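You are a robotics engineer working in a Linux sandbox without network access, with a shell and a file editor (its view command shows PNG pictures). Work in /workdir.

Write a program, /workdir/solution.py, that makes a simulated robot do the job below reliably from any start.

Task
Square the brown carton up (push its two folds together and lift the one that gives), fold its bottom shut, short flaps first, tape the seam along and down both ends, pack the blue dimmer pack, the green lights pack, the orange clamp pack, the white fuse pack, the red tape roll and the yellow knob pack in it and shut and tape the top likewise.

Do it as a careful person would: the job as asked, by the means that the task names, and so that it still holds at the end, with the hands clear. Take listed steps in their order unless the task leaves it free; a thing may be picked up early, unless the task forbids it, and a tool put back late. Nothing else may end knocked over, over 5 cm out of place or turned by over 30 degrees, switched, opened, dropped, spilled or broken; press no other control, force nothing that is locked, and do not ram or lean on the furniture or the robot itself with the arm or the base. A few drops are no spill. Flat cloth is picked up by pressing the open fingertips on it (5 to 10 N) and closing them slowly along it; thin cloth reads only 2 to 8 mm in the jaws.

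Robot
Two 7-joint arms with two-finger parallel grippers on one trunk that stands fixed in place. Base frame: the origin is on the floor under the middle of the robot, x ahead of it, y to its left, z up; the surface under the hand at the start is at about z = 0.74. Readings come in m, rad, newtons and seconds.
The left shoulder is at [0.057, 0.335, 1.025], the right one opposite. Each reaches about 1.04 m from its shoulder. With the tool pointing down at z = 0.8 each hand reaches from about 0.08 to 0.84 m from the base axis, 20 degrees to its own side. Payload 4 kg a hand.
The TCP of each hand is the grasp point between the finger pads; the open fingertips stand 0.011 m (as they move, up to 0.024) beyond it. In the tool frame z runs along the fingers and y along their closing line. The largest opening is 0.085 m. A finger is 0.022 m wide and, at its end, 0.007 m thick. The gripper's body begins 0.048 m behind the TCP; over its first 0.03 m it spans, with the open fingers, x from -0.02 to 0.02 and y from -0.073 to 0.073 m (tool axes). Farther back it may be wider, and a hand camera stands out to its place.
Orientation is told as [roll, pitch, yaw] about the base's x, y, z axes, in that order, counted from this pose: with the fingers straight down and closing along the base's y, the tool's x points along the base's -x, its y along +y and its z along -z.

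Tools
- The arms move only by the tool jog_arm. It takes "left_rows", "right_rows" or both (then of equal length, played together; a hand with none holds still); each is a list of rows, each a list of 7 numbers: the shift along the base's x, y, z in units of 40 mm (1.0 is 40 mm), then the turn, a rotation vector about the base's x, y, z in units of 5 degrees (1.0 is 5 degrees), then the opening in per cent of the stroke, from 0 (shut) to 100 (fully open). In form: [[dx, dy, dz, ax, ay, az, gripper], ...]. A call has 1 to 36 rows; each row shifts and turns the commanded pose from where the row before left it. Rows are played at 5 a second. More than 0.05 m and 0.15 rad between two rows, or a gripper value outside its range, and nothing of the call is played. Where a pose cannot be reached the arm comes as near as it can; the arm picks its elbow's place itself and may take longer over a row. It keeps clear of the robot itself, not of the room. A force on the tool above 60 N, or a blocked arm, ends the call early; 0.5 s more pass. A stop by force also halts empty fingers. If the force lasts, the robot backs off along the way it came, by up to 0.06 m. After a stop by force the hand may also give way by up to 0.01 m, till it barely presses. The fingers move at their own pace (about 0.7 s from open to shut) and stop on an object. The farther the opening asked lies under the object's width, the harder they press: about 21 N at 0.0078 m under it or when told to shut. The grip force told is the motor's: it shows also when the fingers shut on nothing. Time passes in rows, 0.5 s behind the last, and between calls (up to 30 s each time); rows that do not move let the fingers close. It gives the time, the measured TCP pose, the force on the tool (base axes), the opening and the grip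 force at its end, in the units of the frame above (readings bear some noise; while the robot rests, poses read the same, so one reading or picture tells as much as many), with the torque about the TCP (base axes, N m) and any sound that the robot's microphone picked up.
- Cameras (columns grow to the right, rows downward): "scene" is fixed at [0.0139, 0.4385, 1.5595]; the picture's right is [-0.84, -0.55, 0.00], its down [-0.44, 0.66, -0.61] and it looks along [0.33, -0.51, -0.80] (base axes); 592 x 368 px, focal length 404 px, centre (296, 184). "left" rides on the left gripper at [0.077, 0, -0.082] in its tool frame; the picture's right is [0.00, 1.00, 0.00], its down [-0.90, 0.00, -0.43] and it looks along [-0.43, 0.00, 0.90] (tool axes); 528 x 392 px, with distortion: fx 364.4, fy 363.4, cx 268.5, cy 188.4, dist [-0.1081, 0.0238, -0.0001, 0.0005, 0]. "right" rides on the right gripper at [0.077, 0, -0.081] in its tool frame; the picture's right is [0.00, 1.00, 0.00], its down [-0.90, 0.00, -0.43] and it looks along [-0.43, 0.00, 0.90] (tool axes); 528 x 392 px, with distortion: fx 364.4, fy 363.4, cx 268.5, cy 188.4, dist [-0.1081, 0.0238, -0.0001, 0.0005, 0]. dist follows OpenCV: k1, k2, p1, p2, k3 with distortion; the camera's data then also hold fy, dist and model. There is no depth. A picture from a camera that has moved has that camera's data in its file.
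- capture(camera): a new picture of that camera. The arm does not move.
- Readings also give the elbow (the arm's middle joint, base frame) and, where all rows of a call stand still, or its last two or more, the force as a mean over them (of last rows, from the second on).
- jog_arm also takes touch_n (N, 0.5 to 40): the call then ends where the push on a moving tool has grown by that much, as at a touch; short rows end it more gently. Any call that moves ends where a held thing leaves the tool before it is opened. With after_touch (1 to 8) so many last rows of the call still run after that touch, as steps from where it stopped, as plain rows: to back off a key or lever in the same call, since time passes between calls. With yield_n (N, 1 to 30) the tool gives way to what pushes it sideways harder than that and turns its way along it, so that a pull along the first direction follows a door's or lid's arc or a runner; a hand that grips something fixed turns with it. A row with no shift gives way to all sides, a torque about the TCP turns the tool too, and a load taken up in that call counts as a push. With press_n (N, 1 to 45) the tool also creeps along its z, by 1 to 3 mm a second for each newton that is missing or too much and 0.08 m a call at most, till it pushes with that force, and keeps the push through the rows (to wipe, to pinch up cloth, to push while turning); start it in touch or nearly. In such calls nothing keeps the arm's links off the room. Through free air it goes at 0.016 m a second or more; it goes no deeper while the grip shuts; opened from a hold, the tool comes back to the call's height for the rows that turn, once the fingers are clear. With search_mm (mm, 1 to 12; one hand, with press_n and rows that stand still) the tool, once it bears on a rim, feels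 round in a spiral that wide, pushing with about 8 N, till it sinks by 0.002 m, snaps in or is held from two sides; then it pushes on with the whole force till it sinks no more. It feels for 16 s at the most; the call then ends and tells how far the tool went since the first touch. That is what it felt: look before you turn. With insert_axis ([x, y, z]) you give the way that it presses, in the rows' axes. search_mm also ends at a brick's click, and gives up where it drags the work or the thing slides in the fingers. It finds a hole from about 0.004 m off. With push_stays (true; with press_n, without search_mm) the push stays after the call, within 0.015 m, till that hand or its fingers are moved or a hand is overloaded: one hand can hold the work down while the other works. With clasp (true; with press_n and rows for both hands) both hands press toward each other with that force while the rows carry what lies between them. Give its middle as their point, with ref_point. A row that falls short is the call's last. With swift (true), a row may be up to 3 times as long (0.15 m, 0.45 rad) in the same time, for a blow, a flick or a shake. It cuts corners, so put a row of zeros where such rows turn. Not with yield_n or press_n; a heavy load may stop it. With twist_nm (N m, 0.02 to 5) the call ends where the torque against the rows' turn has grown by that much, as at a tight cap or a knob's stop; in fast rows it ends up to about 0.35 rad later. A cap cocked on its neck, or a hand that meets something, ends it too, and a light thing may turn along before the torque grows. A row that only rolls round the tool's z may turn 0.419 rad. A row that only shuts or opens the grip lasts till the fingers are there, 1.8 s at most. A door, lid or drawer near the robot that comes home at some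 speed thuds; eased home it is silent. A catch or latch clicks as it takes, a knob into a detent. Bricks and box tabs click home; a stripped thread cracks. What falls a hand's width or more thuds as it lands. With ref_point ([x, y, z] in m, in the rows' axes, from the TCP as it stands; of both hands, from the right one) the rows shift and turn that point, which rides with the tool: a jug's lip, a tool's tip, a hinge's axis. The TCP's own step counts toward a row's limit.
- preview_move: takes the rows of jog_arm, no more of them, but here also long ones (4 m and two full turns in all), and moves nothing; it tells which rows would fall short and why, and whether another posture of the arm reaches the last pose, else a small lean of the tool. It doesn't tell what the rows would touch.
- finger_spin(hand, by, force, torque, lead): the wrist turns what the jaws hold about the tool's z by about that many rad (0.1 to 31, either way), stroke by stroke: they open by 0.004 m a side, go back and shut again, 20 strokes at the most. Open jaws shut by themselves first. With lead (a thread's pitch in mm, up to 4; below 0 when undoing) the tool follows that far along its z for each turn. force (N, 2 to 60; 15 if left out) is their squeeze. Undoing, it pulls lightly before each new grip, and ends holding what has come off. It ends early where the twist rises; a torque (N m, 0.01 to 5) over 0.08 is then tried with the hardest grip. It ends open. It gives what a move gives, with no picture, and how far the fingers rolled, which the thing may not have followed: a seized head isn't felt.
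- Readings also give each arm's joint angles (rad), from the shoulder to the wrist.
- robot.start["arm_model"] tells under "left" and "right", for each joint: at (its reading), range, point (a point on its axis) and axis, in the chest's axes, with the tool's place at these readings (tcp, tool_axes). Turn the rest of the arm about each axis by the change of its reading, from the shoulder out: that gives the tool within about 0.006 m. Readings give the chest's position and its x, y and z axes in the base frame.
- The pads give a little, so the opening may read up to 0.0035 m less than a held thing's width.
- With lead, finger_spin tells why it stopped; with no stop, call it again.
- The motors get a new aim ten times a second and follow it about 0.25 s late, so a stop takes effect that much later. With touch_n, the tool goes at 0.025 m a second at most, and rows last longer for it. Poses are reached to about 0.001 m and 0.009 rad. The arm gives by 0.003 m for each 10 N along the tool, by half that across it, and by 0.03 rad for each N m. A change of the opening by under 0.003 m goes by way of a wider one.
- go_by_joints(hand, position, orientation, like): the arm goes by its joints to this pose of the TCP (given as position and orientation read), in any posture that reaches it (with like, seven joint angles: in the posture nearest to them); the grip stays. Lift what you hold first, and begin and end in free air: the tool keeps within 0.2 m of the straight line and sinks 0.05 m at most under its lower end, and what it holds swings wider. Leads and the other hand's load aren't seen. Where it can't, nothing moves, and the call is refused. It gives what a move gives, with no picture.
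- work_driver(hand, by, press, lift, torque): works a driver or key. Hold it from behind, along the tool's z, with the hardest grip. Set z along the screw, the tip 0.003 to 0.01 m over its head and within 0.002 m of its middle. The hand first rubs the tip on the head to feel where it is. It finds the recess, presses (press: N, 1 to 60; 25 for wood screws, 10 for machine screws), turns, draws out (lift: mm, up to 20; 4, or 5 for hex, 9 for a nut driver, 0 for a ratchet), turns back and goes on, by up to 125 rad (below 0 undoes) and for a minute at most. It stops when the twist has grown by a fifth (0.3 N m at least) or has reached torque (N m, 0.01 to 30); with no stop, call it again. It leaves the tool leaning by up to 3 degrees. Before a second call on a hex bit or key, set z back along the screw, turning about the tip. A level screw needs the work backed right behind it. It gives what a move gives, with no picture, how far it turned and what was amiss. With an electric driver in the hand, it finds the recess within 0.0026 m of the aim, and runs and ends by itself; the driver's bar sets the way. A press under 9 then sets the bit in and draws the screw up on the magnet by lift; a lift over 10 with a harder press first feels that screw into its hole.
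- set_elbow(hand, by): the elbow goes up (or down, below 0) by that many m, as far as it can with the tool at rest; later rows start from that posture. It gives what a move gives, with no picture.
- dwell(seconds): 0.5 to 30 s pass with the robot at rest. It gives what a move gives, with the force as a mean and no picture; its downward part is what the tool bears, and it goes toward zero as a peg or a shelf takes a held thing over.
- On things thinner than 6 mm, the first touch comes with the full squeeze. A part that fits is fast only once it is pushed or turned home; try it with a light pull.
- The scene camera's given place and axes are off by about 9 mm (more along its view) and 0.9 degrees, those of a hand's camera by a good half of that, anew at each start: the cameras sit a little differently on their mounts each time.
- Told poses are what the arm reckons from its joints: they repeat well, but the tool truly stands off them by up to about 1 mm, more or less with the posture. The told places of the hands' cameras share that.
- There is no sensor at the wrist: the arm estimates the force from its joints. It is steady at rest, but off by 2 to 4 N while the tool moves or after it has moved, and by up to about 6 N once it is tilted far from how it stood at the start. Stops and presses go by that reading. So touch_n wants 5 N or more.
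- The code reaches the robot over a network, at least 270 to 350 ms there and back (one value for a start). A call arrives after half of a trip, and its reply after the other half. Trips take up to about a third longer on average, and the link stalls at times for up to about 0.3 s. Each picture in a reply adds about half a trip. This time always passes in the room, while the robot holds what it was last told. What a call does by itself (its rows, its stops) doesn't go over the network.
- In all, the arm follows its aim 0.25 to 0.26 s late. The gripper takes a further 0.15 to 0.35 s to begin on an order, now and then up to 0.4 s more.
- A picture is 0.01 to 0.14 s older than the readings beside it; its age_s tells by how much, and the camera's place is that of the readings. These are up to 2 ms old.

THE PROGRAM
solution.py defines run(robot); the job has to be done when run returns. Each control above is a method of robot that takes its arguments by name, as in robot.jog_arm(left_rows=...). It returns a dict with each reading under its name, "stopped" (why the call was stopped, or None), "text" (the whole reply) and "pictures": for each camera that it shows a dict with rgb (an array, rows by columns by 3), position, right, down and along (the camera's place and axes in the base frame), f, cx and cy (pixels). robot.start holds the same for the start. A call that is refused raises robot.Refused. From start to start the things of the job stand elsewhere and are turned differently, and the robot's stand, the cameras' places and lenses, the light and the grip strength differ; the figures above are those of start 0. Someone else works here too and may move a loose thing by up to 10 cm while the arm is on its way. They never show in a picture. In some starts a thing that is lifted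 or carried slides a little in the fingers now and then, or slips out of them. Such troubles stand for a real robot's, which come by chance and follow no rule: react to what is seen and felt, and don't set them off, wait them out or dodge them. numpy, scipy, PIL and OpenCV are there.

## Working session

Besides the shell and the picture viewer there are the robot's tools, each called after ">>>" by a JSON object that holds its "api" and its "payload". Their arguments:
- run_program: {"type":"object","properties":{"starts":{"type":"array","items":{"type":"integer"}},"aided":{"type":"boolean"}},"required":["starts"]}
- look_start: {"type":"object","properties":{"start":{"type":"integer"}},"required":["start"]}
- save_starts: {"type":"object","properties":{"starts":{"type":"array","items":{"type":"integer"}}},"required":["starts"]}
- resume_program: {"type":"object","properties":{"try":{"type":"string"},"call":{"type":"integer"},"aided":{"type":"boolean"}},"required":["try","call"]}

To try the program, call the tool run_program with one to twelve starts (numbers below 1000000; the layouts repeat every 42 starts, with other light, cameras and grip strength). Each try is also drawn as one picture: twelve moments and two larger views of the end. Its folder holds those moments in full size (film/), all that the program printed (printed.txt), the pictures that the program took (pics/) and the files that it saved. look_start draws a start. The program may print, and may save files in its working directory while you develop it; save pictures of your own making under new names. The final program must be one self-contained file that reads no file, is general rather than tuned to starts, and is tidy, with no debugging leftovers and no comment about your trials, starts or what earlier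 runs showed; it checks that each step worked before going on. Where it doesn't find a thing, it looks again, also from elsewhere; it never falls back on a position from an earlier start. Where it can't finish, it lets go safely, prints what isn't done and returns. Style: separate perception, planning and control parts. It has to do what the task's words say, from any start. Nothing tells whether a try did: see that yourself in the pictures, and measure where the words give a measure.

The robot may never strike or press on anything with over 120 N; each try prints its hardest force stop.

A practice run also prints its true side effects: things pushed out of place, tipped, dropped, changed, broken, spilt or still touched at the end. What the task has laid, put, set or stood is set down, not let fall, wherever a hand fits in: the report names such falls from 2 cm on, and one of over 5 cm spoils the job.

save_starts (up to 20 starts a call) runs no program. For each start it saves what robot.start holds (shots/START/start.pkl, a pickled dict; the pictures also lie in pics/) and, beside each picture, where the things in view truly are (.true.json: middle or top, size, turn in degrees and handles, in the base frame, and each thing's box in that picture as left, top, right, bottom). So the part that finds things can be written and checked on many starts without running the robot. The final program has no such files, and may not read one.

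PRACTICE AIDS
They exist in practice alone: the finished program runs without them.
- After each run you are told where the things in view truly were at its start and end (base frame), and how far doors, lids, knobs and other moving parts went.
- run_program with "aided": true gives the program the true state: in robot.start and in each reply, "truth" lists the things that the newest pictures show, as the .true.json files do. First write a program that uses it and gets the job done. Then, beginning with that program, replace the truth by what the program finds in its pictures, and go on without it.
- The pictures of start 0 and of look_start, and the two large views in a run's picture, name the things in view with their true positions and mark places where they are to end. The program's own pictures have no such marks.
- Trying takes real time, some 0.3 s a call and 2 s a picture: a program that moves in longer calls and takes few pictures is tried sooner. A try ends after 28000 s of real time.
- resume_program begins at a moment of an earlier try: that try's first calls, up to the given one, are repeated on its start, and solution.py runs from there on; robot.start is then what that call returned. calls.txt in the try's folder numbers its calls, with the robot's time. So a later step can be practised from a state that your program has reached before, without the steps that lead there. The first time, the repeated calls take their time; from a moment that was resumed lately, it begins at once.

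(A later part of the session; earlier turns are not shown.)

```bash
cd /workdir; cat src/d_control.py src/e3_seeing.py src/z_debug.py dev/stub.py
```

```text
# ---------------------------------------------------------------- control

class Arms:
    """The two arms: queues rows for them, plays the rows and keeps the latest readings."""

    ROW_TIME = 0.2
    ROWS_A_CALL = 36

    def __init__(self, robot, planner):
        self.robot, self.planner, self.read = robot, planner, robot.start
        self.aim = {h: self.pose(h) for h in HANDS}         # where the queued rows end
        self.opening = {h: STROKE for h in HANDS}
        self.load = {h: NO_LOAD for h in HANDS}
        self.holding = {}                                   # for each hand that holds something: its width
        self.queue, self.heard = [], []

    def call(self, name, **arguments):
        reply = getattr(self.robot, name)(**arguments)
        for sounds in re.findall(r'heard: (.*)', reply['text']):
            self.heard += sounds.split(', ')
        if 'left_position' in reply:
            self.read = reply
        return reply

    def check_hold(self):
        for hand, width in list(self.holding.items()):
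            if abs(self.width(hand) - width) > 0.007:
                self.forget_queue()
                self.let_go(hand)
                raise Lost(f'the {hand} hand has lost its hold')

    def forget_queue(self):
        self.queue, self.aim = [], {h: self.pose(h) for h in HANDS}

    def let_go(self, hand):
        self.holding.pop(hand, None)
        self.load[hand] = NO_LOAD

    def pose(self, hand):
        turn = Rotation.from_euler('xyz', self.read[hand + '_orientation']).as_matrix()
        return frame(self.read[hand + '_position'], turn @ DOWN)

    def joints(self, hand):
        return np.array(self.read[hand + '_joint angles'])

    def force(self, hand):
        return np.array(self.read[hand + '_ft_force'])

    def width(self, hand):
        return self.read[hand + '_width']

    def picture(self, camera):
        return self.call('capture', camera=camera)['pictures'][camera]

    def add(self, paths, speed=0.24, turn=0.74, opening=None):
        """Queue a path (or one pose) for each of the hands named, to be played together."""
        self.opening.update(opening or {})
        paths = {h: np.reshape(path, (-1, 4, 4)) for h, path in paths.items()}
        for i in range(max(map(len, paths.values()))):
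            goal = {h: path[min(i, len(path) - 1)] for h, path in paths.items()}
            n = max(pieces(self.aim[h], goal[h], speed * self.ROW_TIME, turn * self.ROW_TIME) for h in goal)
            for j in range(n):
                poses = {h: blend(self.aim[h], goal[h], (j + 1) / n) for h in goal}
                self.queue.append((dict(self.aim) if j == 0 else {**self.queue[-1][0], **self.queue[-1][1]},
                                   poses, dict(self.opening)))
            self.aim.update(goal)
        return self

    def follow(self, ways, stage, speed=0.24, turn=0.74, opening=None):
        """Queue one stage of each hand's way; with `opening`, all these hands take it."""
        return self.add({h: way[stage] for h, way in ways.items()}, speed, turn,
                        None if opening is None else dict.fromkeys(ways, opening))

    def pause(self, hands, rows, opening=None):
        """Queue rows that stand still."""
        return self.add({h: [self.aim[h]] * rows for h in hands}, opening=None if opening is None else dict.fromkeys(hands, opening))

    def play(self, **options):
        """Play the queue. Returns whether it ended early at a touch."""
        queue, self.queue = self.queue, []
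        while queue:
            part, queue = queue[:self.ROWS_A_CALL], queue[self.ROWS_A_CALL:]
            hands = [h for h in HANDS if any(h in poses for _, poses, _ in part)]
            rows = {h + '_rows': [self.row(before[h], poses.get(h, before[h]), opening[h])
                                  for before, poses, opening in part] for h in hands}
            stop = self.call('jog_arm', **rows, **options)['stopped']
            self.check_hold()
            if not stop:
                continue
            goal, row = dict(self.aim), re.search(r'row (\d+)', stop)
            self.aim = {h: self.pose(h) for h in HANDS}
            if 'touch_n' in options and 'touch' in stop:
                return True
            if 'left the tool' not in stop or not row:
                raise Trouble('an arm was stopped: ' + stop)
            left_over = part[int(row.group(1)) - 1:] + queue        # a pushing hand came free: go on
            before, poses, opening = left_over[0]
            self.add({**before, **poses}, opening=opening)
            queue, self.queue = self.queue + left_over[1:], []
            self.aim, self.opening = goal, dict(left_over[-1][2])
        return False

    @staticmethod
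    def row(before, after, opening):
        step, turn = (place(after) - place(before)) / 0.04, np.degrees(turn_between(before, after)) / 5
        return [*map(float, step), *map(float, turn), float(np.clip(100 * opening / STROKE, 0, 100))]

    def move(self, paths, speed=0.24, turn=0.74, opening=None, **options):
        return self.add(paths, speed, turn, opening).play(**options)

    def swing(self, hand, postures):
        """Go straight through joint space to each of the postures. Returns whether the robot let it."""
        self.play()
        for goal in postures:
            start = self.joints(hand)
            steps = np.linspace(start, goal, int(np.abs(goal - start).max() / 1.1) + 2)
            for before, q in zip(steps, steps[1:]):
                if not (self.go_to(hand, q) or self.go_to(hand, (before + q) / 2) and self.go_to(hand, q)):
                    return False
        return True

    def go_to(self, hand, q):
        p, R, _, _ = self.planner.chains[hand].forward(q[None])
        angles = Rotation.from_matrix(R[0] @ DOWN).as_euler('xyz')
        try:
            stop = self.call('go_by_joints', hand=hand, position=p[0].tolist(), orientation=angles.tolist(), like=q.tolist())['stopped']
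        except self.robot.Refused:
            return False
        self.aim[hand] = self.pose(hand)
        self.check_hold()
        if stop:
            raise Trouble('an arm was stopped: ' + stop)
        return True

    def set_elbow_for(self, hand, way, touches):
        """With the tool at rest, put the elbow where it is best for a way that goes on from here."""
        self.play()
        cost, rise, _ = self.planner.rate_sequel(hand, self.joints(hand)[None], way, self.load[hand], touches)
        say('elbow', cost, rise)
        if abs(rise[0]) > 0.003:
            self.call('set_elbow', hand=hand, by=float(rise[0]))

    def grasp(self, hand, width, opening=0):
        """Shut the fingers on something that is `width` wide."""
        self.pause([hand], 1, opening).play()
        self.holding[hand] = width
        self.check_hold()

    def release(self, hand, opening):
        self.play()
        self.let_go(hand)
        self.pause([hand], 1, opening).play()

    def approach(self, moves, touches=(), opening=None):
        """Choose among moves, and among their ways, and go to the start. Returns each hand's way, or None."""
        self.play()
        cost, order = BARRED, None
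        for move in moves if isinstance(moves, list) else [moves]:
            cost, order = min((cost, order), self.planner.choose(self, move, touches), key=lambda pair: pair[0])
            if cost < GOOD * len(move):
                break
        if order is None:
            return None
        plans = dict(order)
        if opening is not None:
            self.opening.update({h: opening[h] if isinstance(opening, dict) else opening for h in plans})
        if len(order) == 2 and not any(plan.postures for plan in plans.values()) and \
                ball_gap(plans['left'].lead_balls[:, None], plans['right'].lead_balls).min() > 0.04:
            self.add({h: refine([self.aim[h]] + plan.lead, step=0.047, turn=0.146)[0][1:] for h, plan in order})
        else:
            for hand, plan in order:
                if plan.lead:
                    self.add({hand: plan.lead})
                if plan.postures:
                    if not self.swing(hand, plan.postures):
                        return None
                    self.add({hand: plan.way.path[0]})
        self.play()
        self.aim.update({h: self.pose(h) for h in plans})
        return {h: plan.way for h, plan in order}


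# ---------------------------------------------------------------- perception: what the views tell

def wood_border(views, places, along, inward):
    """Among the places, the one where wood begins: on the lines `along`, going `inward`."""
    def wood_and_clear(*steps):
        points = (places + vec(*steps)[:, None])[..., None, None] * inward + along + EZ * TABLE_Z
        return np.array([[view.at(view.colour('wood'), points) for view in views], [view.at(view.clear, points) for view in views]])

    def share(*steps):
        wood, clear = wood_and_clear(*steps).sum((1, 2, 4))
        return wood / np.maximum(clear, 1)

    wood, clear = wood_and_clear(0.008, -0.008)
    contrast = ndimage.uniform_filter1d(((wood[:, 0] - wood[:, 1]) * clear.prod(1)).sum((0, 2)), 7)
    contrast *= share(0.015, 0.03, 0.045) > 1.7 * share(-0.015, -0.04, -0.07, -0.1)
    return places[contrast.argmax()] if contrast.max() > 15 else None


def table_front(views):
    return wood_border(views, np.arange(0.1, 0.58, 0.002), np.arange(-0.6, 0.4, 0.01)[:, None] * EY, EX)


def table_end(views, front):
    """Where the table meets the wall on the robot's right."""
    return wood_border(views, np.arange(-0.98, -0.62, 0.002), np.arange(front + 0.02, front + 0.5, 0.005)[:, None] * EX, EY)


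def likely(thing, fit):
    """Whether enough of the model's edges and colour was found."""
    return fit.edges > (0.15 if thing.name == 'carton' else 0.25) and fit.colour > 0.4 and fit.seen > 0.25


def locate(thing, views, near, reach, turn):
    """Find a thing within `reach` (along x and y) and `turn` of a pose; a good may stand on its board or on the table."""
    shares = [view.at(view.clear, apply(near, thing.middle + 0.7 * (thing.corners - thing.middle))).mean() for view in views]
    fitter, shape = Fitter(thing, [view for view, share in zip(views, shares) if share >= 0.3 * max(shares)]), usual_shape(thing)
    levels = [stand(*place(near)[:2], yaw_of(near), thing, TABLE_Z + z) for z in (BOARD, 0)] if isinstance(thing, Good) else [near]
    fits = [fitter.finish(fitter.best_pose(level, shape, reach, turn), shape) for level in levels]
    fit = max(fits, key=lambda fit: (fit.edges + fitter.colour_weight * fit.colour) * fit.seen)
    return fit if likely(thing, fit) else None


def moved_by(thing, views, pose, shape):
    """How far, by views from close by, a thing seems to be from a pose."""
    fitter = Fitter(thing, [view.halved() for view in views] if thing.name == 'carton' else views)
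    fit = fitter.finish(fitter.best_pose(pose, shape, (0.11, 0.11), 15, favour=0.03), shape, reshaping=False)
    return distance_of(thing, fit.pose, pose) if likely(thing, fit) else np.inf


def in_hand(thing, view, tool, grip):
    """How a held thing sits in the fingers, between which it may have slid and turned: the hand's pose in its frame."""
    fitter = Fitter(thing, [view.halved()], spacing=0.003)

    def grips(slips):
        """Slips are shifts along the thing's axes, in units of 4 mm, and a turn about its y, in units of 2 degrees."""
        poses = np.tile(grip, (len(slips), 1, 1))
        poses[:, :3, :3] = Rotation.from_rotvec(np.radians(2 * slips[:, 3:]) * EY).as_matrix() @ grip[:3, :3]
        poses[:, :3, 3] += 0.004 * slips[:, :3]
        return poses

    def rate(slip, step, count, sideways):
        grid = np.arange(-count, count + 1) * step
        slips = slip + np.array(list(itertools.product(grid, sideways, grid, grid)))
        return slips, fitter.scores(fitter.marks(tool @ inverse(grips(slip[None])[0]), ()), tool @ inverse(grips(slips)), 0.0015 * step)

    def climb(slip):
        for step in (0.4, 0.15, 0.06):
            slips, scores = rate(slip, step, 2, (-step, 0, step))
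            slip = slips[scores.argmax()]
        return scores.max(), grips(slip[None])[0]

    (steady, _), found = climb(np.zeros(4)), []
    slips, scores = rate(np.zeros(4), 1, 7, (0,))
    for _ in range(8):
        slip = slips[scores.argmax()]
        found.append(climb(slip))
        scores[np.abs(slips - slip).max(1) < 1.5] = -1
    score, best = max(found, key=lambda pair: pair[0])
    say('   hand', '%.2f %.2f' % (steady, score), ((place(best) - place(grip)) * 1000).round(), '%.1f' % np.degrees(turn_between(grip, best)[1]))
    return best if score > steady + 0.06 else grip


def taped(view, box, path):
    """At which points of a path round the carton the tape is seen: it is redder than the card beside it."""
    points = apply(box, np.asarray(path)[:, None] + vec(-0.05, -0.04, 0.04, 0.05, -0.01, 0, 0.01)[:, None] * EY)
    red = view.at(view.chroma()[0], points)
    return (np.median(red[:, 4:], 1) - np.median(red[:, :4], 1) > 0.13) & view.at(view.clear, points).all(1)


def seam_taped(view, box):
    """The share of the seam that is under tape."""
    return taped(view, box, [(x, 0, TOP + 0.001) for x in np.linspace(-0.085, 0.085, 18)]).mean()


def leg_length(view, box, end):
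    """How far the tape runs down one end."""
    depths = np.arange(0.014, 0.09, 0.002)
    return depths[np.argmin(np.r_[taped(view, box, [(end * END, 0, TOP - z) for z in depths[:-1]]), False])]

# ---------------------------------------------------------------- debugging (not in the final program)
import sys, traceback, pickle, time, os
np.set_printoptions(precision=4, suppress=True, linewidth=170)
TRUTH = {}; T0 = time.time()
class Spy:
    def __init__(s, robot):
        s.r = robot; s.n = 0; s.known = set(); s.mock = type(robot).__name__ == 'Mock'; s.start = dict(robot.start); s.Refused = robot.Refused; s.last = s.start
        if 'arm_model' not in s.start:
            s.start['arm_model'] = pickle.load(open('/workdir/shots/19/start.pkl', 'rb'))['arm_model']
        s.note(robot.start)
    def note(s, r):
        for t in r.get('truth') or []: TRUTH[t['name']] = dict(t, at=s.n)
    def __getattr__(s, name):
        def f(**k):
            try: r = getattr(s.r, name)(**k)
            except s.Refused as e:
                s.n += 1; say('REFUSED', name, e, {a: np.round(b, 2) for a, b in k.items() if a in ('like', 'position')}, np.round(s.last[k.get('hand', 'left') + '_joint angles'], 2)); raise
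            s.n += 1; s.note(r)
            if 'left_position' in r:
                s.last = r
                if not s.mock:
                    with open('log.txt', 'a') as fh: fh.write(repr((s.n, name, k, {a: b for a, b in r.items() if a not in ('text', 'pictures', 'truth')})) + '\n')
                extra = [l for l in r['text'].split('\n') if not l.startswith(('t:', 'left_', 'right_', 'chest', 'left joints', 'right joints', 'hardest', 'stops so', 'heard: rip', 'right hand out of reach, approached as far as the arm can: row 1'))]
                if extra or r['stopped']: print(f'  [{s.n}] TEXT', [e[:150] for e in extra] or r['stopped'])
            return r
        return f
SPY = None
def say(*a): print(f"[{SPY.n} {SPY.last['t']:.0f}s]", *a)
def flaps(): return ' '.join(f"{''.join(w[0] for w in n.split()[2:])}={x['now']:.0f}" for n, x in sorted(TRUTH.items()) if n.startswith('brown') and 'now' in x and abs(x['now']) > 2.5 and n.split()[2:] not in (['back', 'wall'], ['right', 'wall']))
def report(arms, tag=''):
    if SPY.mock: return
    def state(h):
        e = (place(arms.pose(h)) - place(arms.aim[h])) * 1000
        return f"{h[0].upper()} F{arms.force(h).round(0)} e{e.round(0)} w{arms.width(h)*1000:.1f}"
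    say(tag, state('left'), state('right'))
def save(i, job):
    if SPY.mock: return
    arms = job.arms; arms.play()
    pickle.dump(dict(n=SPY.n, step=i, aim=arms.aim, opening=arms.opening, load=arms.load, room=job.room.__dict__, truth=TRUTH, poses=job.poses, carton=state_name(job.carton), grip=job.grip,
                     mounts=job.mounts, shape=job.shape, holding=arms.holding), open(f'ck_{i}.pkl', 'wb'))
def load(job):
    d = pickle.load(open(open('/workdir/resume.txt').read().strip(), 'rb')); arms = job.arms
    SPY.n = d['n']; arms.aim, arms.opening, arms.load = d['aim'], d['opening'], d['load']
    job.room.__dict__.update(d['room']); job.poses = d['poses']; job.carton = globals()[d['carton']]; job.grip = d['grip']; job.mounts, job.shape, arms.holding = d['mounts'], d['shape'], d['holding']
    for k, v in d['truth'].items(): TRUTH.setdefault(k, v)
    return d['step']
def main(robot):
    job = Job(robot); first = load(job) if robot.start['t'] > 1 else 0
    last = int(open('/workdir/last.txt').read()) if os.path.exists('/workdir/last.txt') else 99
    for i, (name, step) in list(enumerate(job.steps()))[first:last + 1]:
        save(i, job); say('STEP', i, name, 'call', SPY.n, 'cpu %.0f real %.0f' % (time.process_time(), time.time() - T0)); job.do(step) if name.startswith('pack') else step()
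    say('DONE')
def run(robot):
    global SPY
    out = sys.stdout
    if type(robot).__name__ != 'Mock': sys.stdout = open('out.txt', 'w', buffering=1)
    SPY = Spy(robot)
    try: main(SPY)
    except Exception: say('FAILED', traceback.format_exc()[-700:] if not isinstance(sys.exc_info()[1], Trouble) else (sys.exc_info()[1], [f.name for f in traceback.extract_tb(sys.exc_info()[2])][2:]))
    sys.stdout = out
_check = Arms.check_hold
Arms.check_hold = lambda self: None if SPY.mock else _check(self)
def why(pl, hand, path, load, touches):
    ch = pl.chains[hand]; path, = refine(path)
    span = norm([apply(M, (0, 0, -0.3095)) - ch.shoulder for M in path], axis=1)
    s = f'{hand} span {span.min():.2f}-{span.max():.2f}'
    q = ch.postures(path[0])
    if not len(q): return s + ' no posture'
    c, miss = ch.track(q, path); cost, b = pl.rate(hand, c, load, touches); cost += BARRED * (miss > LOST); i = cost.argmin(); b = b[i]
    hg = pl.room.gap(b[:, HAND], touches); mg = np.minimum(c[i] - ch.limits[:, 0], ch.limits[:, 1] - c[i])
    return s + ' cost %.1f arm %.3f hand %.3f@%s own %.3f margin %.2f@%s jump %.2f miss %.3f n %d/%d' % (cost[i], pl.room.gap(b[:, 2:ARM.stop]).min(), hg.min(), tuple(map(int, np.unravel_index(hg.argmin(), hg.shape))), ball_gap(b[:, :len(UPPER_ARM)], b[:, HAND]).min(), mg.min(), tuple(map(int, np.unravel_index(mg.argmin(), mg.shape))), np.abs(np.diff(c[i], axis=0)).max() if len(path) > 1 else 0, miss[i], (cost < 100).sum(), len(path))
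_choose = Planner.choose
def _spy_choose(self, arms, ways, touches):
    t = time.time(); best = _choose(self, arms, ways, touches)
    caller = [f.name for f in traceback.extract_stack() if f.name not in ('approach', '_spy_choose', 'reach_for', '<lambda>')][-2:]
    if best[0] > float(os.environ.get('SHOW', 2.5)) * len(ways): say('  plan', *caller, '%.1fs' % (time.time() - t), 'cost %.1f' % best[0], [(h[0], '%.1f' % p.cost, [w is p.way for w in ways[h]].index(True), len(p.lead), len(p.postures)) for h, p in best[1] or ()])
    if best[1] is None and os.environ.get('WHY'):
        for h in ways:
            for i, w in enumerate(ways[h][:30]): print('     ', i, why(self, h, w.path, arms.load[h], touches))
    return best
Planner.choose = _spy_choose
_rate = Planner.rate
def _spy_rate(self, hand, course, load, touches=None):
    cost, b = _rate(self, hand, course, load, touches)
    if os.environ.get('LEAD') and touches is None:
        ch = self.chains[hand]; i = cost.argmin(); hg = self.room.gap(b[i][:, HAND]); ag = self.room.gap(b[i][:, 2:ARM.stop]); own = ball_gap(b[i][:, :len(UPPER_ARM)], b[i][:, HAND])
        print('      lead', hand, len(course), 'cost %.1f arm %.3f@%s hand %.3f@%s own %.3f@%d margin %.2f jump %.2f' % (cost[i], ag.min(), np.unravel_index(ag.argmin(), ag.shape)[0], hg.min(), tuple(map(int, np.unravel_index(hg.argmin(), hg.shape))), own.min(), own.argmin(), ch.margin(course[i]).min(), np.abs(np.diff(course[i], axis=0)).max()))
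    return cost, b
Planner.rate = _spy_rate
_easiest = Job.easiest
def _spy_easiest(self, thing, spots, costs, count=1):
    t = time.time(); best = _easiest(self, thing, spots, costs, count); p = best[0]
    say('  spot', traceback.extract_stack()[-2].name, '%.1fs' % (time.time() - t), place(p)[:2].round(3), '%.0f' % yaw_of(p), '%.1f' % self.clearance(thing, p), np.round(list(costs(p)), 1))
    return best
Job.easiest = _spy_easiest


# ---- truth-based stand-in for the perception
def shear_of(T):
    W = [t for n, t in T.items() if n in ('brown carton left wall', 'brown carton right wall', 'brown carton back wall')]
    if not W: return 2
    t = max(W, key=lambda t: t['at']); return 180 - t['now'] if 'back' in t['name'] else t['now']
def true_pose(thing, near, T=None):
    T = T or TRUTH
    if thing.name == 'carton':
        parts = {n[13:]: t for n, t in T.items() if n.startswith('brown carton') and n.endswith('flap')}
        if not parts: c = T['brown carton']; return frame((*c['centre'][:2], TABLE_Z), rz(c['yaw'] + 90))
        newest = max(t['at'] for t in parts.values()); parts = {n: t for n, t in parts.items() if t['at'] >= newest - (2 if thing is not FLAT or near is not None else 99)}
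        lw = shear_of(T); P, Y = [], []
        for n, t in parts.items():
            wall, end = n.split()[:2]; a, p = vec(*t['axis']), vec(*t['pivot']); e = 1 if end == 'top' else -1
            if thing in (FLAT, LYING):
                if p[2] > 0.76 and thing is FLAT: return None
                if thing is LYING and wall in ('left', 'right'): continue
                y = a * e * (1 if wall in ('back', 'left') else -1); yaw = atan2(y[1], y[0]) - 90
                ly = {'front': 0, 'back': -0.14 * cos(lw), 'left': 0.0305, 'right': -0.17}[wall]
                P.append(p - rz(yaw) @ vec(e * (RIM - CARD * (wall in ('left', 'right'))), ly, 0)); Y.append(yaw)
            else:
                if abs(a[2]) > 0.1: return None
                inward = np.cross(a, EZ * np.sign(p[2] - TABLE_Z + thing.low[2])); long = wall in ('front', 'back')
                along = a * 0; s = cos(lw) * 0.07
                P.append(p + unit(inward) * (0.0718 * sin(lw) if long else 0.1018))
                if long: Y.append(yaw_of(near) + wrap(atan2(a[1], a[0]) - yaw_of(near), 180))
        if not Y: return None
        p, yaw = np.mean(P, 0), np.mean(Y)
        if thing is FLAT: return frame((*p[:2], TABLE_Z), rz(yaw))
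        if thing is LYING: return frame((*p[:2], TABLE_Z), rz(yaw)) @ frame((0, -0.07 * cos(lw), WIDTH / 2 + CARD), rz(90) @ rx(-90)) if lw > 60 else None
        pv = {n.split()[0]: vec(*t['pivot']) for n, t in parts.items()}
        for a, b in (('left', 'right'), ('front', 'back')):
            if a in pv and b in pv: p = (pv[a] + pv[b]) / 2
        return frame((*p[:2], TABLE_Z - thing.low[2]), rz(yaw))
    if thing is GUN:
        g = T['blue tape gun']; return frame(g['centre'], rz(g['yaw'])) @ frame((0.1415, -0.0505, 0))
    if thing is LEAFLET: L = T['carton leaflet']; return frame((*L['centre'][:2], TABLE_Z), rz(L['yaw'] + 90)) @ frame((-0.097, 0, 0))
    t = T[thing.name]
    if thing is GOODS_BOARD: return frame((*t['centre'][:2], TABLE_Z), rz(t['yaw'] + 90))
    return frame(t['centre'], rz(t['yaw']))
def truth_name(thing): return {'carton': 'brown carton', 'tape gun': 'blue tape gun', 'leaflet': 'carton leaflet'}.get(thing.name, thing.name)
def state_name(thing): return [k for k, v in globals().items() if v is thing and k.isupper()][0] if thing not in GOODS else thing.name
class Eyes: pass
def error(thing, pose, T):
    per = 90 if thing.name.startswith('yellow') else 360 if thing in (FLAT, GUN) else 180
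    R = pose[:3, :3] @ T[:3, :3].T
    return np.r_[(place(pose) - place(T)) * 1000, 0 if 'red' in thing.name else wrap(atan2(R[1, 0], R[0, 0]), per)].round(1)
def log_look(kind, views, **k):
    with open('looks.pkl', 'ab') as f: pickle.dump(dict(kind=kind, views=[v.tag for v in views], reads=[v.read for v in views], n=SPY.n, truth=dict(TRUTH), fresh=True, read=views[-1].read, **k), f)
def truth_for(thing, near, views):
    name = truth_name(thing)
    at = max([t['at'] for n, t in TRUTH.items() if n.startswith(name) and (n.endswith('flap') or name != 'brown carton')], default=-1)
    return true_pose(thing, near) if at >= views[0].tag[0] else None
_locate, _moved_by, _in_hand, _mount_error, _front, _end = locate, moved_by, in_hand, mount_error, table_front, table_end
LAST_FIT = []
_likely = likely
def likely(thing, fit): LAST_FIT[:] = [fit]; return _likely(thing, fit)
def locate(thing, views, near, reach, turn):
    if SPY.mock:
        if thing.name in SPY.known: return Fit(near, usual_shape(thing), 1, 1, 1)
        SPY.known.add(thing.name)
        return Fit(true_pose(thing, None) if truth_name(thing) in TRUTH else near, usual_shape(thing), 1, 1, 1)
    t = time.time(); out = _locate(thing, views, near, reach, turn); fit = LAST_FIT[0]; T = truth_for(thing, fit.pose, views)
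    log_look('find', views, thing=state_name(thing), near=near, reach=reach, turn=turn, fit=tuple(fit))
    say('find' if out else 'NOT FOUND', state_name(thing)[:13], views[-1].tag[1][0], place(fit.pose)[:2].round(3), '%.0f' % yaw_of(fit.pose), 'off %.0f' % (1000 * distance_of(thing, fit.pose, near)),
        'e%.2f c%.2f s%.2f' % fit[2:], *([fit.shape.round().astype(int)] if len(fit.shape) else []), *(() if T is None else ('err', error(thing, fit.pose, T))),
        flaps() if thing.name == 'carton' and TRUTH and os.environ.get('FLAPS') else '')
    return out
def moved_by(thing, views, pose, shape):
    if SPY.mock: return 0
    out = _moved_by(thing, views, pose, shape); fit = LAST_FIT[0]; T = truth_for(thing, pose, views)
    log_look('is_at', views, thing=state_name(thing), near=pose, shape=shape, fit=tuple(fit))
    if out > 0.004 or fit.edges < 0.2 or T is not None and norm(error(thing, pose, T)) > 4: say('moved', state_name(thing)[:13], '%.0f' % (1000 * out), 'e%.2f c%.2f s%.2f' % fit[2:], *(() if T is None else ('true', error(thing, pose, T))))
    return out
def in_hand(thing, view, tool, grip):
    if SPY.mock: return grip
    out = _in_hand(thing, view, tool, grip); log_look('grip', [view], thing=state_name(thing), tool=tool, grip=grip); true = ''
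    if thing is GUN and 'blue tape gun' in TRUTH:
        G = tool @ inverse(GUN_GRIP); g = TRUTH['blue tape gun']; c = apply(inverse(G), g['centre']); h = apply(inverse(G), g['handles'][0])
        a = atan2(h[2] - c[2], c[0] - h[0]); m = (c + h) / 2; T = inverse(frame([m[0], 0, m[2]], ry(a)) @ frame([0.1885, 0, 0])) @ GUN_GRIP
        true = 'true %s %.1f' % (((place(T) - place(grip)) * 1000).round(), np.degrees(turn_between(grip, T)[1]))
    elif thing.name in TRUTH: true = 'true %s tilt %s' % ((-1000 * apply(grip @ inverse(tool), TRUTH[thing.name]['centre'])).round(), TRUTH[thing.name]['tilt'])
    say('in hand', 'NONE' if out is None else '%s %.1f' % (((place(out) - place(grip)) * 1000).round(), np.degrees(turn_between(grip, out)[1])), true)
    return out
def mount_error(views):
    if SPY.mock: return np.eye(4)
    log_look('calibrate', views); M = _mount_error(views); say('mount', len(views), (place(M) * 1000).round(1), np.degrees(turn_between(np.eye(4), M)).round(2)); return M
def bench_shift():
    c = (TRUTH['carton leaflet']['centre'][:2] - vec(0.66, -0.195)) if 'carton leaflet' in TRUTH else vec(*TRUTH['goods board']['centre'][:2]) - (0.39, 0.14)
    return np.round(c / 0.05) * 0.05
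def table_front(views): return 0.198 + bench_shift()[0] if SPY.mock else _front(views)
def table_end(views, front):
    if SPY.mock: return -0.744 + bench_shift()[1]
    log_look('bench', views); out = _end(views, front); say('table', round(front, 3), out and round(out, 3)); return out
_seam, _leg = seam_taped, leg_length
def seam_taped(view, box): return 1 if SPY.mock else (log_look('tape', [view], near=box), round(_seam(view, box), 2))[1]
def leg_length(view, box, end): return 0.05 if SPY.mock else round(_leg(view, box, end), 3)
def packed(job, good, hand):
    if SPY.mock: return
    log_look('packed', [job.view(hand)], thing=good.name, near=job.box); t = TRUTH.get(good.name)
    if t: say('packed', good.name, (apply(inverse(job.box), t['centre']) * 1000).round(0), '%.0f' % wrap(t['yaw'] - yaw_of(job.box), 180), t['tilt'])
_view = Job.view
class Blank: told = np.eye(4)
def _spy_view(self, camera):
    view = (SPY.capture(camera=camera), Blank())[1] if SPY.mock else _view(self, camera)
    view.tag, view.read = (SPY.n, camera), {a: b for a, b in SPY.last.items() if a not in ('pictures', 'truth', 'text')}
    return view
Job.view = _spy_view
```

```bash
cd /workdir; cat src/e1_pictures.py src/e2_models.py
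```

```text
# ---------------------------------------------------------------- perception: pictures

BEARINGS = 16                       # directions in which edges are told apart
MARGIN = 24                         # px by which a picture grows when its distortion is taken out
WHITE = (0.2, 0.11)                 # chroma of white under the room's light
HUES = {                            # middle and spread of the hue; strengths at which it begins to count, and counts fully
    'red': (0, 11, 0.12, 0.24), 'orange': (27, 7, 0.12, 0.24), 'wood': (41, 6, 0.3, 0.5), 'brown': (42, 9, 0.12, 0.24),
    'yellow': (58, 7, 0.12, 0.24), 'green': (165, 22, 0.12, 0.24), 'blue': (208, 11, 0.12, 0.24)}


def finger_hulls(opening):
    """Corners (tool frame) of convex parts that cover the fingers and their links."""
    y, z = opening / 2, tip_depth(opening)
    parts = ([(y - 0.001, z + 0.005), (y + 0.01, z + 0.005), (y + 0.018, z - 0.042), (y - 0.001, z - 0.042)],
             [(y - 0.001, z - 0.032), (y + 0.04, z - 0.04), (0.075, -0.058), (0.005, -0.058)])
    return [np.array([(x, side * a, b) for a, b in part for x in (-0.014, 0.014)]) for part in parts for side in (1, -1)]


@functools.lru_cache(None)
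def edge_kernel(bearing):
    """Answers to a short straight edge that runs along this bearing."""
    v, u = np.mgrid[-10:11, -10:11]
    along, across = u * cos(bearing) + v * sin(bearing), v * cos(bearing) - u * sin(bearing)
    kernel = across * np.exp(-(across / 1.1) ** 2 / 2 - (along / 4.5) ** 2 / 2)
    return np.float32(2 * kernel / np.abs(kernel).sum())


class View:
    """One picture without its distortion, the camera's pose, and which pixels the robot leaves clear."""

    def __init__(self, picture, mount):
        u, _, vt = np.linalg.svd(np.column_stack([picture[axis] for axis in ('right', 'down', 'along')]))
        self.told = frame(picture['position'], u @ vt)
        self.pose = self.told @ mount
        lens = np.array([(picture['f'], 0, picture['cx']), (0, picture.get('fy', picture['f']), picture['cy']), (0, 0, 1.0)])
        self.K = lens + MARGIN * np.outer((1, 1, 0), EZ)
        rows, columns = picture['rgb'].shape[:2]
        u, v = cv2.initUndistortRectifyMap(lens, np.array(picture.get('dist', np.zeros(5)), float), None, self.K,
                                           (columns + 2 * MARGIN, rows + 2 * MARGIN), cv2.CV_32F)
        self.rgb = cv2.remap(np.ascontiguousarray(picture['rgb']), u, v, cv2.INTER_CUBIC, borderMode=cv2.BORDER_REPLICATE)
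        self.clear = np.uint8((u > 2) & (u < columns - 3) & (v > 2) & (v < rows - 3))
        self.maps = {}

    def pixels(self, points):
        """Column, row and depth of points in the base frame."""
        u, v, depth = np.moveaxis(apply(inverse(self.pose), points) @ self.K.T, -1, 0)
        return u / np.maximum(depth, 0.005), v / np.maximum(depth, 0.005), depth

    def hide_hull(self, corners):
        u, v, _ = self.pixels(corners)
        cv2.fillConvexPoly(self.clear, cv2.convexHull(np.int32(np.column_stack([u, v]))), 0)

    def hide_balls(self, balls):
        for u, v, depth, radius in zip(*self.pixels(balls[:, :3]), balls[:, 3]):
            if depth > 2 * radius:
                cv2.circle(self.clear, (int(u), int(v)), int(1.1 * radius * self.K[0, 0] / depth), 0, -1)

    def index(self, u, v):
        """Where these pixels lie in a flattened map; those outside come to lie on its empty border."""
        rows, columns = self.clear.shape
        return np.clip(v + 0.5, 0, rows - 1).astype(np.int32) * columns + np.clip(u + 0.5, 0, columns - 1).astype(np.int32)

    def at(self, image, points):
        return image.ravel()[self.index(*self.pixels(points)[:2])]

    def halved(self):
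        """The same at half the size, for things so near that their edges are soft."""
        view = copy.copy(self)
        view.rgb, view.K, view.maps = cv2.pyrDown(self.rgb), np.diag([0.5, 0.5, 1]) @ self.K, {}
        view.clear = np.ascontiguousarray(self.clear[::2, ::2])
        view.clear[-1], view.clear[:, -1] = 0, 0
        return view

    def edges(self, slack):
        """For each bearing, by how many per cent an edge within `slack` px of a pixel stands out from its surroundings."""
        if 'edges' not in self.maps:
            r, g, b = np.moveaxis(np.log(self.rgb + np.float32(20)), -1, 0)
            image = np.dstack([(r + g + b) / 3, 1.5 * (r - g), 1.2 * (g - b)])
            answers = [norm(cv2.filter2D(image, -1, edge_kernel(180 * i / BEARINGS)), axis=2) for i in range(BEARINGS)]
            level = cv2.GaussianBlur(np.mean(answers, 0), (0, 0), 5)
            self.maps['edges'] = [np.uint8(100 * a * a / (a * a + (0.025 + 1.2 * level) ** 2) + 0.5) for a in answers]
        if slack not in self.maps:
            disc = cv2.getStructuringElement(cv2.MORPH_ELLIPSE, (2 * slack + 1,) * 2)
            wide = (cv2.GaussianBlur(np.float32(cv2.dilate(a, disc)), (0, 0), 0.6 + slack / 3) for a in self.maps['edges'])
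            self.maps[slack] = np.array([np.int8(np.rint((a - cv2.blur(a, (31 + 4 * slack,) * 2)) * self.clear)) for a in wide])
        return self.maps[slack]

    def chroma(self):
        """Each pixel's colour, apart from its brightness: how far toward red, and how far from blue toward green."""
        if 'chroma' not in self.maps:
            r, g, b = np.moveaxis(np.log(cv2.GaussianBlur(self.rgb, (0, 0), 0.8) + np.float32(6)), -1, 0)
            self.maps['chroma'] = r - (g + b) / 2 - WHITE[0], 0.866 * (g - b) - WHITE[1]
        return self.maps['chroma']

    def colour(self, name):
        """How much each pixel is of the colour named, from 0 to 1."""
        if name not in self.maps:
            x, y = self.chroma()
            hue, strength = atan2(y, x), np.hypot(x, y)
            if name == 'white':
                like = np.clip(2 - strength / 0.12, 0, 1) * np.clip(self.rgb.mean(2) / 40 - 1.5, 0, 1)
            else:
                middle, scatter, dull, full = HUES[name]
                like = np.exp(-(wrap(hue - middle) / scatter) ** 2 / 2) * np.clip((strength - dull) / (full - dull), 0, 1)
            self.maps[name] = np.float32(like * self.clear)
        return self.maps[name]

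    def features(self):
        """Rays (camera frame) to marked points of the picture, and their descriptors."""
        if 'features' not in self.maps:
            finder = cv2.SIFT_create(1500, contrastThreshold=0.015, enable_precise_upscale=True)
            points, descriptors = finder.detectAndCompute(cv2.cvtColor(self.rgb, cv2.COLOR_RGB2GRAY), cv2.erode(self.clear, np.ones((9, 9))))
            rays = np.reshape([(*point.pt, 1) for point in points], (-1, 3)) @ inverse(self.K).T
            self.maps['features'] = rays / norm(rays, axis=1, keepdims=True), descriptors
        return self.maps['features']


def ray_miss(A, B, a, b):
    """By what angle (rad) the rays a of a camera at A and b of one at B fail to meet."""
    a, b, base = a @ A[:3, :3].T, b @ B[:3, :3].T, unit(place(B) - place(A))
    across_a, across_b = np.cross(base, a), np.cross(base, b)
    return (across_a * b).sum(1) / np.sqrt((across_a ** 2 + across_b ** 2).sum(1))


def mount_error(views):
    """How a hand's camera sits off its told place: so that rays to the same points meet, from all these views."""
    def mount(x):
        return frame(x[:3] * 0.003, Rotation.from_rotvec(x[3:] * 0.005).as_matrix())

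    def misses(x, scatter):
        parts = [(ray_miss(A @ mount(x), B @ mount(x), a, b) / scatter, min(1, 25 / len(a))) for A, B, a, b in pairs]
        return np.concatenate([2 * x] + [np.sign(miss) * np.sqrt(weight * np.log1p(miss ** 2)) for miss, weight in parts])

    pairs = []
    for first, second in itertools.combinations(views, 2):
        (a, marks_a), (b, marks_b) = first.features(), second.features()
        if min(len(a), len(b)) < 8 or norm(place(first.told) - place(second.told)) < 0.04:
            continue
        i, j = np.reshape([(m.queryIdx, m.trainIdx) for m, rival in cv2.BFMatcher().knnMatch(marks_a, marks_b, k=2)
                           if m.distance < 0.7 * rival.distance], (-1, 2)).astype(int).T
        good = np.abs(ray_miss(first.told, second.told, a[i], b[j])) < 0.05
        if good.sum() >= 8:
            pairs.append((first.told, second.told, a[i[good]], b[j[good]]))
    x = np.zeros(6)
    for scatter in (0.008, 0.003, 0.0012):
        x = optimize.least_squares(misses, x, args=(scatter,)).x
    return mount(x)


# ---------------------------------------------------------------- perception: models
# A model is a thing's look in its own frame: solid blocks, which show edges and hide each other, and level rings.

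Block = namedtuple('Block', 'pose half colour ends')                # ends: how plain the edges of its -z and +z ends are
Ring = namedtuple('Ring', 'centre inner outer colour')
Marks = namedtuple('Marks', 'points directions weights paints')     # what one camera should see of a model
Fit = namedtuple('Fit', 'pose shape edges colour seen')             # shares of edges and colour found, and of the thing in view

SLIT = 0.0025                       # each flap is narrower than its wall by twice this
BLOCK_EDGES = [(k, np.roll((0, a, b), k)) for k in range(3) for a in (-1, 1) for b in (-1, 1)]
SLACKS = np.array([0, 2, 4, 7, 11])


def block(low, high, colour=None, pose=np.eye(4), ends=(1, 1)):
    low, high = vec(*low), vec(*high)
    return Block(pose @ frame((low + high) / 2), np.abs(high - low) / 2, colour, ends)


def panel(pose, width, hinge, lower, upper):
    """A wall, which reaches along y and z from its pose, and its two flaps, folded toward -x by these angles."""
    creases = [0.15 + 0.45 * abs(sin(angle)) for angle in (lower, upper)]
    return [block((-CARD / 2, -width, -hinge), (CARD / 2, width, hinge), 'brown', pose, creases)] + [
        block((-CARD / 2, SLIT - width, 0), (CARD / 2, width - SLIT, end * (FLAP + CARD / 2)), 'brown',
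              pose @ frame((0, 0, end * hinge), ry(-end * angle)), (crease, 1)[::end])
        for end, angle, crease in zip((-1, 1), (lower, upper), creases)]


def flat_model():
    """The upper layer: a short wall and a long one, with their flaps."""
    return (panel(frame((0, (LENGTH - WIDTH) / 2, 0.0085), ry(-90)), WIDTH / 2, RIM - CARD, 0, 0)
            + panel(frame((0, -WIDTH, 0.011), ry(-90)), LENGTH / 2, RIM, 0, 0))


def carton_model(shut, shear, *angles):
    """The upper flaps are folded in by the angles given, in the order of their sides: +x, +y, -x, -y."""
    parts, half = [], vec(LENGTH + CARD, WIDTH + CARD) / 2
    skew = np.array([(1, sin(shear)), (0, cos(shear))])
    for i, angle in enumerate(angles):
        short = i % 2 == 0
        pose = frame((*(skew @ (half * (cos(90 * i), sin(90 * i)))), 0), rz(90 * i - shear * short))
        parts += panel(pose, *((WIDTH / 2, RIM - CARD) if short else (LENGTH / 2, RIM)), 90 * shut, angle)
    return parts


def gun_model():
    """What shows from above of the gun on its side: roll, hub, handle and roller."""
    roll = vec(-0.105, 0.0605, 0.023)
    return [Ring(roll, 0.0385, 0.055, 'orange'), Ring(roll, 0, 0.0375, 'blue'), Ring(EZ * 0.027, 0, ROLLER, None),
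            block((-0.297, 0.023, -0.009), (-0.167, 0.044, 0.01), 'blue')]


def good_model(good):
    colour = good.name.split()[0]
    if 'roll' in good.name:
        return [Ring(EZ * good.high[2], 0.015, good.high[0], colour)]
    return [block(good.low, good.high, colour)]


def model_of(thing, shape=()):
    if isinstance(thing, Carton):
        tape = block((-END, -TAPE / 2, TOP - 0.001), (END, TAPE / 2, TOP + 0.0015), 'orange', ends=(0, 0.5))
        return carton_model(thing.shut, *shape) + [tape] * (thing.long == 90)
    if isinstance(thing, Good):
        return good_model(thing)
    if thing is FLAT:
        return flat_model()
    if thing is LEAFLET:
        return [block((0, thing.low[1], 0), (0.003, thing.high[1], thing.high[2] / cos(LEAN)), 'white', frame(R=ry(LEAN)))]
    return gun_model() if thing is GUN else [block(thing.low, thing.high, 'blue')]


def usual_shape(thing):
    """Shear and flap angles of a carton that is as it should be."""
    return vec(0, *(thing.short, thing.long) * 2) if isinstance(thing, Carton) else vec()


def spread(half, spacing):
    n = max(1, round(2 * half / spacing))
    return half * ((2 * np.arange(n) + 1) / n - 1)


def block_marks(part, eye, spacing):
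    """Edges of a block that face the eye, as rows (point, direction, weight), and points of the faces that do."""
    eye = apply(inverse(part.pose), eye)
    facing = np.sign(eye) * (np.abs(eye) > part.half)
    edges, faces = [np.zeros((0, 7))], [np.zeros((0, 3))]
    for k, corner in BLOCK_EDGES:
        shown = (corner * facing > 0).sum()
        if shown and part.half[k] > 0.006:
            along = spread(part.half[k], spacing)[:, None] * np.eye(3)[k]
            plain = (1.0, 0.6)[shown - 1] * (part.ends[0], 1, part.ends[1])[corner[2] + 1]
            rest = np.tile([*part.pose[:3, k], plain * 2 * part.half[k] / len(along)], (len(along), 1))
            edges.append(np.hstack([apply(part.pose, corner * part.half + along), rest]))
    for k in np.flatnonzero(facing):
        if np.delete(part.half, k).min() > 0.006 and abs(eye[k]) - part.half[k] > 0.2 * norm(eye):
            grid = [[facing[k] * part.half[k]] if j == k else spread(part.half[j], 2 * spacing) for j in range(3)]
            faces.append(apply(part.pose, list(itertools.product(*grid))))
    return np.vstack(edges), np.vstack(faces)


def ring_marks(ring, eye, spacing):
    def circle(radius):
        a = spread(np.pi * radius, spacing) / radius
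        out = np.column_stack([np.cos(a), np.sin(a), 0 * a])
        return np.column_stack([ring.centre + radius * out, np.cross(EZ, out), np.full(len(a), spacing)])

    return np.vstack([circle(radius) for radius in (ring.inner, ring.outer) if radius]), circle((ring.inner + ring.outer) / 2)[:, :3]


def unhidden(points, eye, blocks):
    """Which points no block hides from the eye."""
    if not blocks:
        return np.ones(len(points), bool)
    into = inverse(np.array([part.pose for part in blocks]))
    half = np.array([part.half - 0.0005 for part in blocks])[:, None]
    start, end = (p @ into[:, :3, :3].transpose(0, 2, 1) + into[:, None, :3, 3] for p in (points, eye[None]))
    low, high = ((bound - start) / (end - start + 1e-12) for bound in (-half, half))
    enter, leave = np.minimum(low, high).max(2), np.maximum(low, high).min(2)
    return ~((enter < leave) & (leave > 0) & (enter < 1)).any(0)


def marks_of(model, pose, view, spacing):
    eye = apply(inverse(pose), place(view.pose))
    blocks = [part for part in model if isinstance(part, Block)]
    parts = [(block_marks if isinstance(part, Block) else ring_marks)(part, eye, spacing) for part in model]
    edges = np.vstack([edges for edges, _ in parts])
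    edges = edges[unhidden(edges[:, :3], eye, blocks)]
    sight = edges[:, :3] - eye
    weights = edges[:, 6] * norm(np.cross(edges[:, 3:6], sight), axis=1) / norm(sight, axis=1)
    paints = {colour: np.vstack([faces for part, (_, faces) in zip(model, parts) if part.colour == colour])
              for colour in {part.colour for part in model} - {None}}
    return Marks(edges[:, :3], edges[:, 3:6], weights, {c: p[unhidden(p, eye, blocks)] for c, p in paints.items()})


# ---------------------------------------------------------------- perception: fitting

def evidence(view, marks, poses, slack):
    """For each pose: length of the edges found, within `slack` m; length of those in view; share of the colour found."""
    cameras = np.float32(view.K @ (inverse(view.pose) @ poses)[:, :3])

    def project(points):
        u, v, depth = np.moveaxis(cameras[:, :, :3] @ np.float32(points.T) + cameras[:, :, 3:], 1, 0)
        depth = np.maximum(depth, 0.005)
        return u / depth, v / depth, depth

    u, v, depth = project(marks.points)
    du, dv, dd = np.moveaxis(cameras[:, :, :3] @ np.float32(marks.directions.T), 1, 0)
    bearing = np.rint(np.arctan2(dv - v * dd, du - u * dd) * (BEARINGS / np.pi)).astype(np.int32) % BEARINGS
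    index = view.index(u, v)
    pixels = slack * view.K[0, 0] / np.median(depth[len(poses) // 2])
    found = view.edges(int(SLACKS[np.abs(SLACKS - pixels).argmin()])).ravel()[bearing * view.clear.size + index] @ marks.weights / 100
    painted = [view.colour(colour).ravel()[view.index(*project(points)[:2])] for colour, points in marks.paints.items()]
    painted = np.hstack([np.zeros((len(poses), 0)), *painted])
    return found, view.clear.ravel()[index] @ marks.weights, painted.sum(1) / max(painted.shape[1], 1)


class Fitter:
    """Finds the pose, and for a carton the shape, at which a thing's model agrees best with some views."""

    def __init__(self, thing, views, spacing=None):
        self.thing, self.views = thing, views
        self.spacing = spacing or np.clip(thing.size.max() / 25, 0.004, 0.012)
        self.colour_weight = 0.6 if isinstance(thing, Good) else 0.25

    def marks(self, pose, shape, spacing=None):
        model = model_of(self.thing, shape)
        return [marks_of(model, pose, view, spacing or self.spacing) for view in self.views]

    def measure(self, marks, poses, slack):
        """Edge length found and in view, colour found, and edge length in all."""
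        chunks = np.array_split(poses, len(poses) // 2000 + 1)
        parts = np.array([np.hstack([evidence(view, m, chunk, slack) for chunk in chunks]) for view, m in zip(self.views, marks)])
        return *parts.sum(0), sum(m.weights.sum() for m in marks)

    def scores(self, marks, poses, slack):
        found, _, colour, length = self.measure(marks, poses, slack)
        return found / length + self.colour_weight * colour / len(self.views)

    def around(self, pose, xs, ys, yaws):
        """Poses on the same level: shifted, and turned about the thing's middle."""
        x, y, yaw = (a.ravel() for a in np.meshgrid(xs, ys, yaws))
        poses, middle = np.tile(pose, (len(x), 1, 1)), apply(pose, self.thing.middle)
        turns = Rotation.from_rotvec(np.radians(yaw)[:, None] * EZ).as_matrix()
        poses[:, :3, :3] = turns @ pose[:3, :3]
        poses[:, :3, 3] = turns @ (place(pose) - middle) + middle + np.column_stack([x, y, 0 * x])
        return poses

    def turn_for(self, step):
        """The turn that moves the thing's ends by `step`."""
        return np.degrees(step / (0.45 * self.thing.size.max()))

    def settle(self, pose, shape, steps):
        """Climb to the best pose close by."""
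        marks, grid = self.marks(pose, shape), np.arange(-2, 3)
        for step in steps:
            poses = self.around(pose, grid * step, grid * step, grid * self.turn_for(step))
            scores = self.scores(marks, poses, 0.5 * step)
            pose = poses[scores.argmax()]
        return scores.max(), pose

    def candidates(self, near, shape, reach, turn, count=10):
        """The likeliest of the poses within `reach` (along x and y) and `turn` of a pose, each from a place of its own."""
        step = np.clip(self.thing.size.max() / 28, 0.005, 0.01)
        xs, ys, yaws = (np.linspace(-r, r, int(2 * r / s) // 2 * 2 + 3) for r, s in zip((*reach, turn), (step, step, self.turn_for(step))))
        marks = self.marks(near, shape, 2.2 * self.spacing)
        poses = self.around(near, xs, ys, yaws)
        scores, best = self.scores(marks, poses, 0.7 * step), []
        ends = poses[:, :2] @ np.column_stack([self.thing.corners[[0, -1]], (1, 1)]).T
        while len(best) < count and scores.max() > -1:
            best.append(scores.argmax())
            scores[np.abs(ends - ends[best[-1]]).max((1, 2)) < 2.2 * step] = -1
        return poses[best]

    def reshape(self, pose, shape, wide):
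        """Try other values for the shear and for each flap's angle; what is usual is a little favoured."""
        usual = usual_shape(self.thing)
        for i in range(1 if self.thing.long == 90 else len(shape)):
            values = np.arange(-24, 109, 4) if wide and i else shape[i] + np.arange(-3, 4) * (1.6 if wide else 1.2 if i else 0.5)
            trials = [np.r_[shape[:i], value, shape[i + 1:]] for value in values]
            worths = []
            for trial in trials:
                found, seen, _, _ = self.measure(self.marks(pose, trial), pose[None], 0.002 if wide else 0)
                worths.append((found[0] - 0.12 * seen[0]) / len(self.views) - 0.012 * np.log1p(((trial[i] - usual[i]) / 6) ** 2))
            shape = trials[np.argmax(worths)]
        return shape

    def result(self, pose, shape):
        marks = self.marks(pose, shape)
        found, seen, colour = np.hstack([evidence(view, m, pose[None], 0) for view, m in zip(self.views, marks)])
        shares = seen / [max(m.weights.sum(), 1e-3) for m in marks]
        return Fit(pose, shape, found.sum() / max(seen.sum(), 1e-3), colour.sum() / max(shares.sum(), 1e-3), shares.max())

    def best_pose(self, near, shape, reach, turn, favour=0.01):
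        """The best pose far and wide; it has to beat the best one close by with `favour` to spare."""
        scores, poses = zip(*(self.settle(pose, shape, (0.004, 0.002)) for pose in (near, *self.candidates(near, shape, reach, turn))))
        return poses[np.argmax(np.r_[scores[0] + favour, scores[1:]])]

    def finish(self, pose, shape, reshaping=True):
        for wide in (True, False, False) if len(shape) and reshaping else ():
            shape = self.reshape(pose, shape, wide)
            _, pose = self.settle(pose, shape, (0.0012,))
        return self.result(self.settle(pose, shape, (0.001, 0.0004))[1], shape)
```

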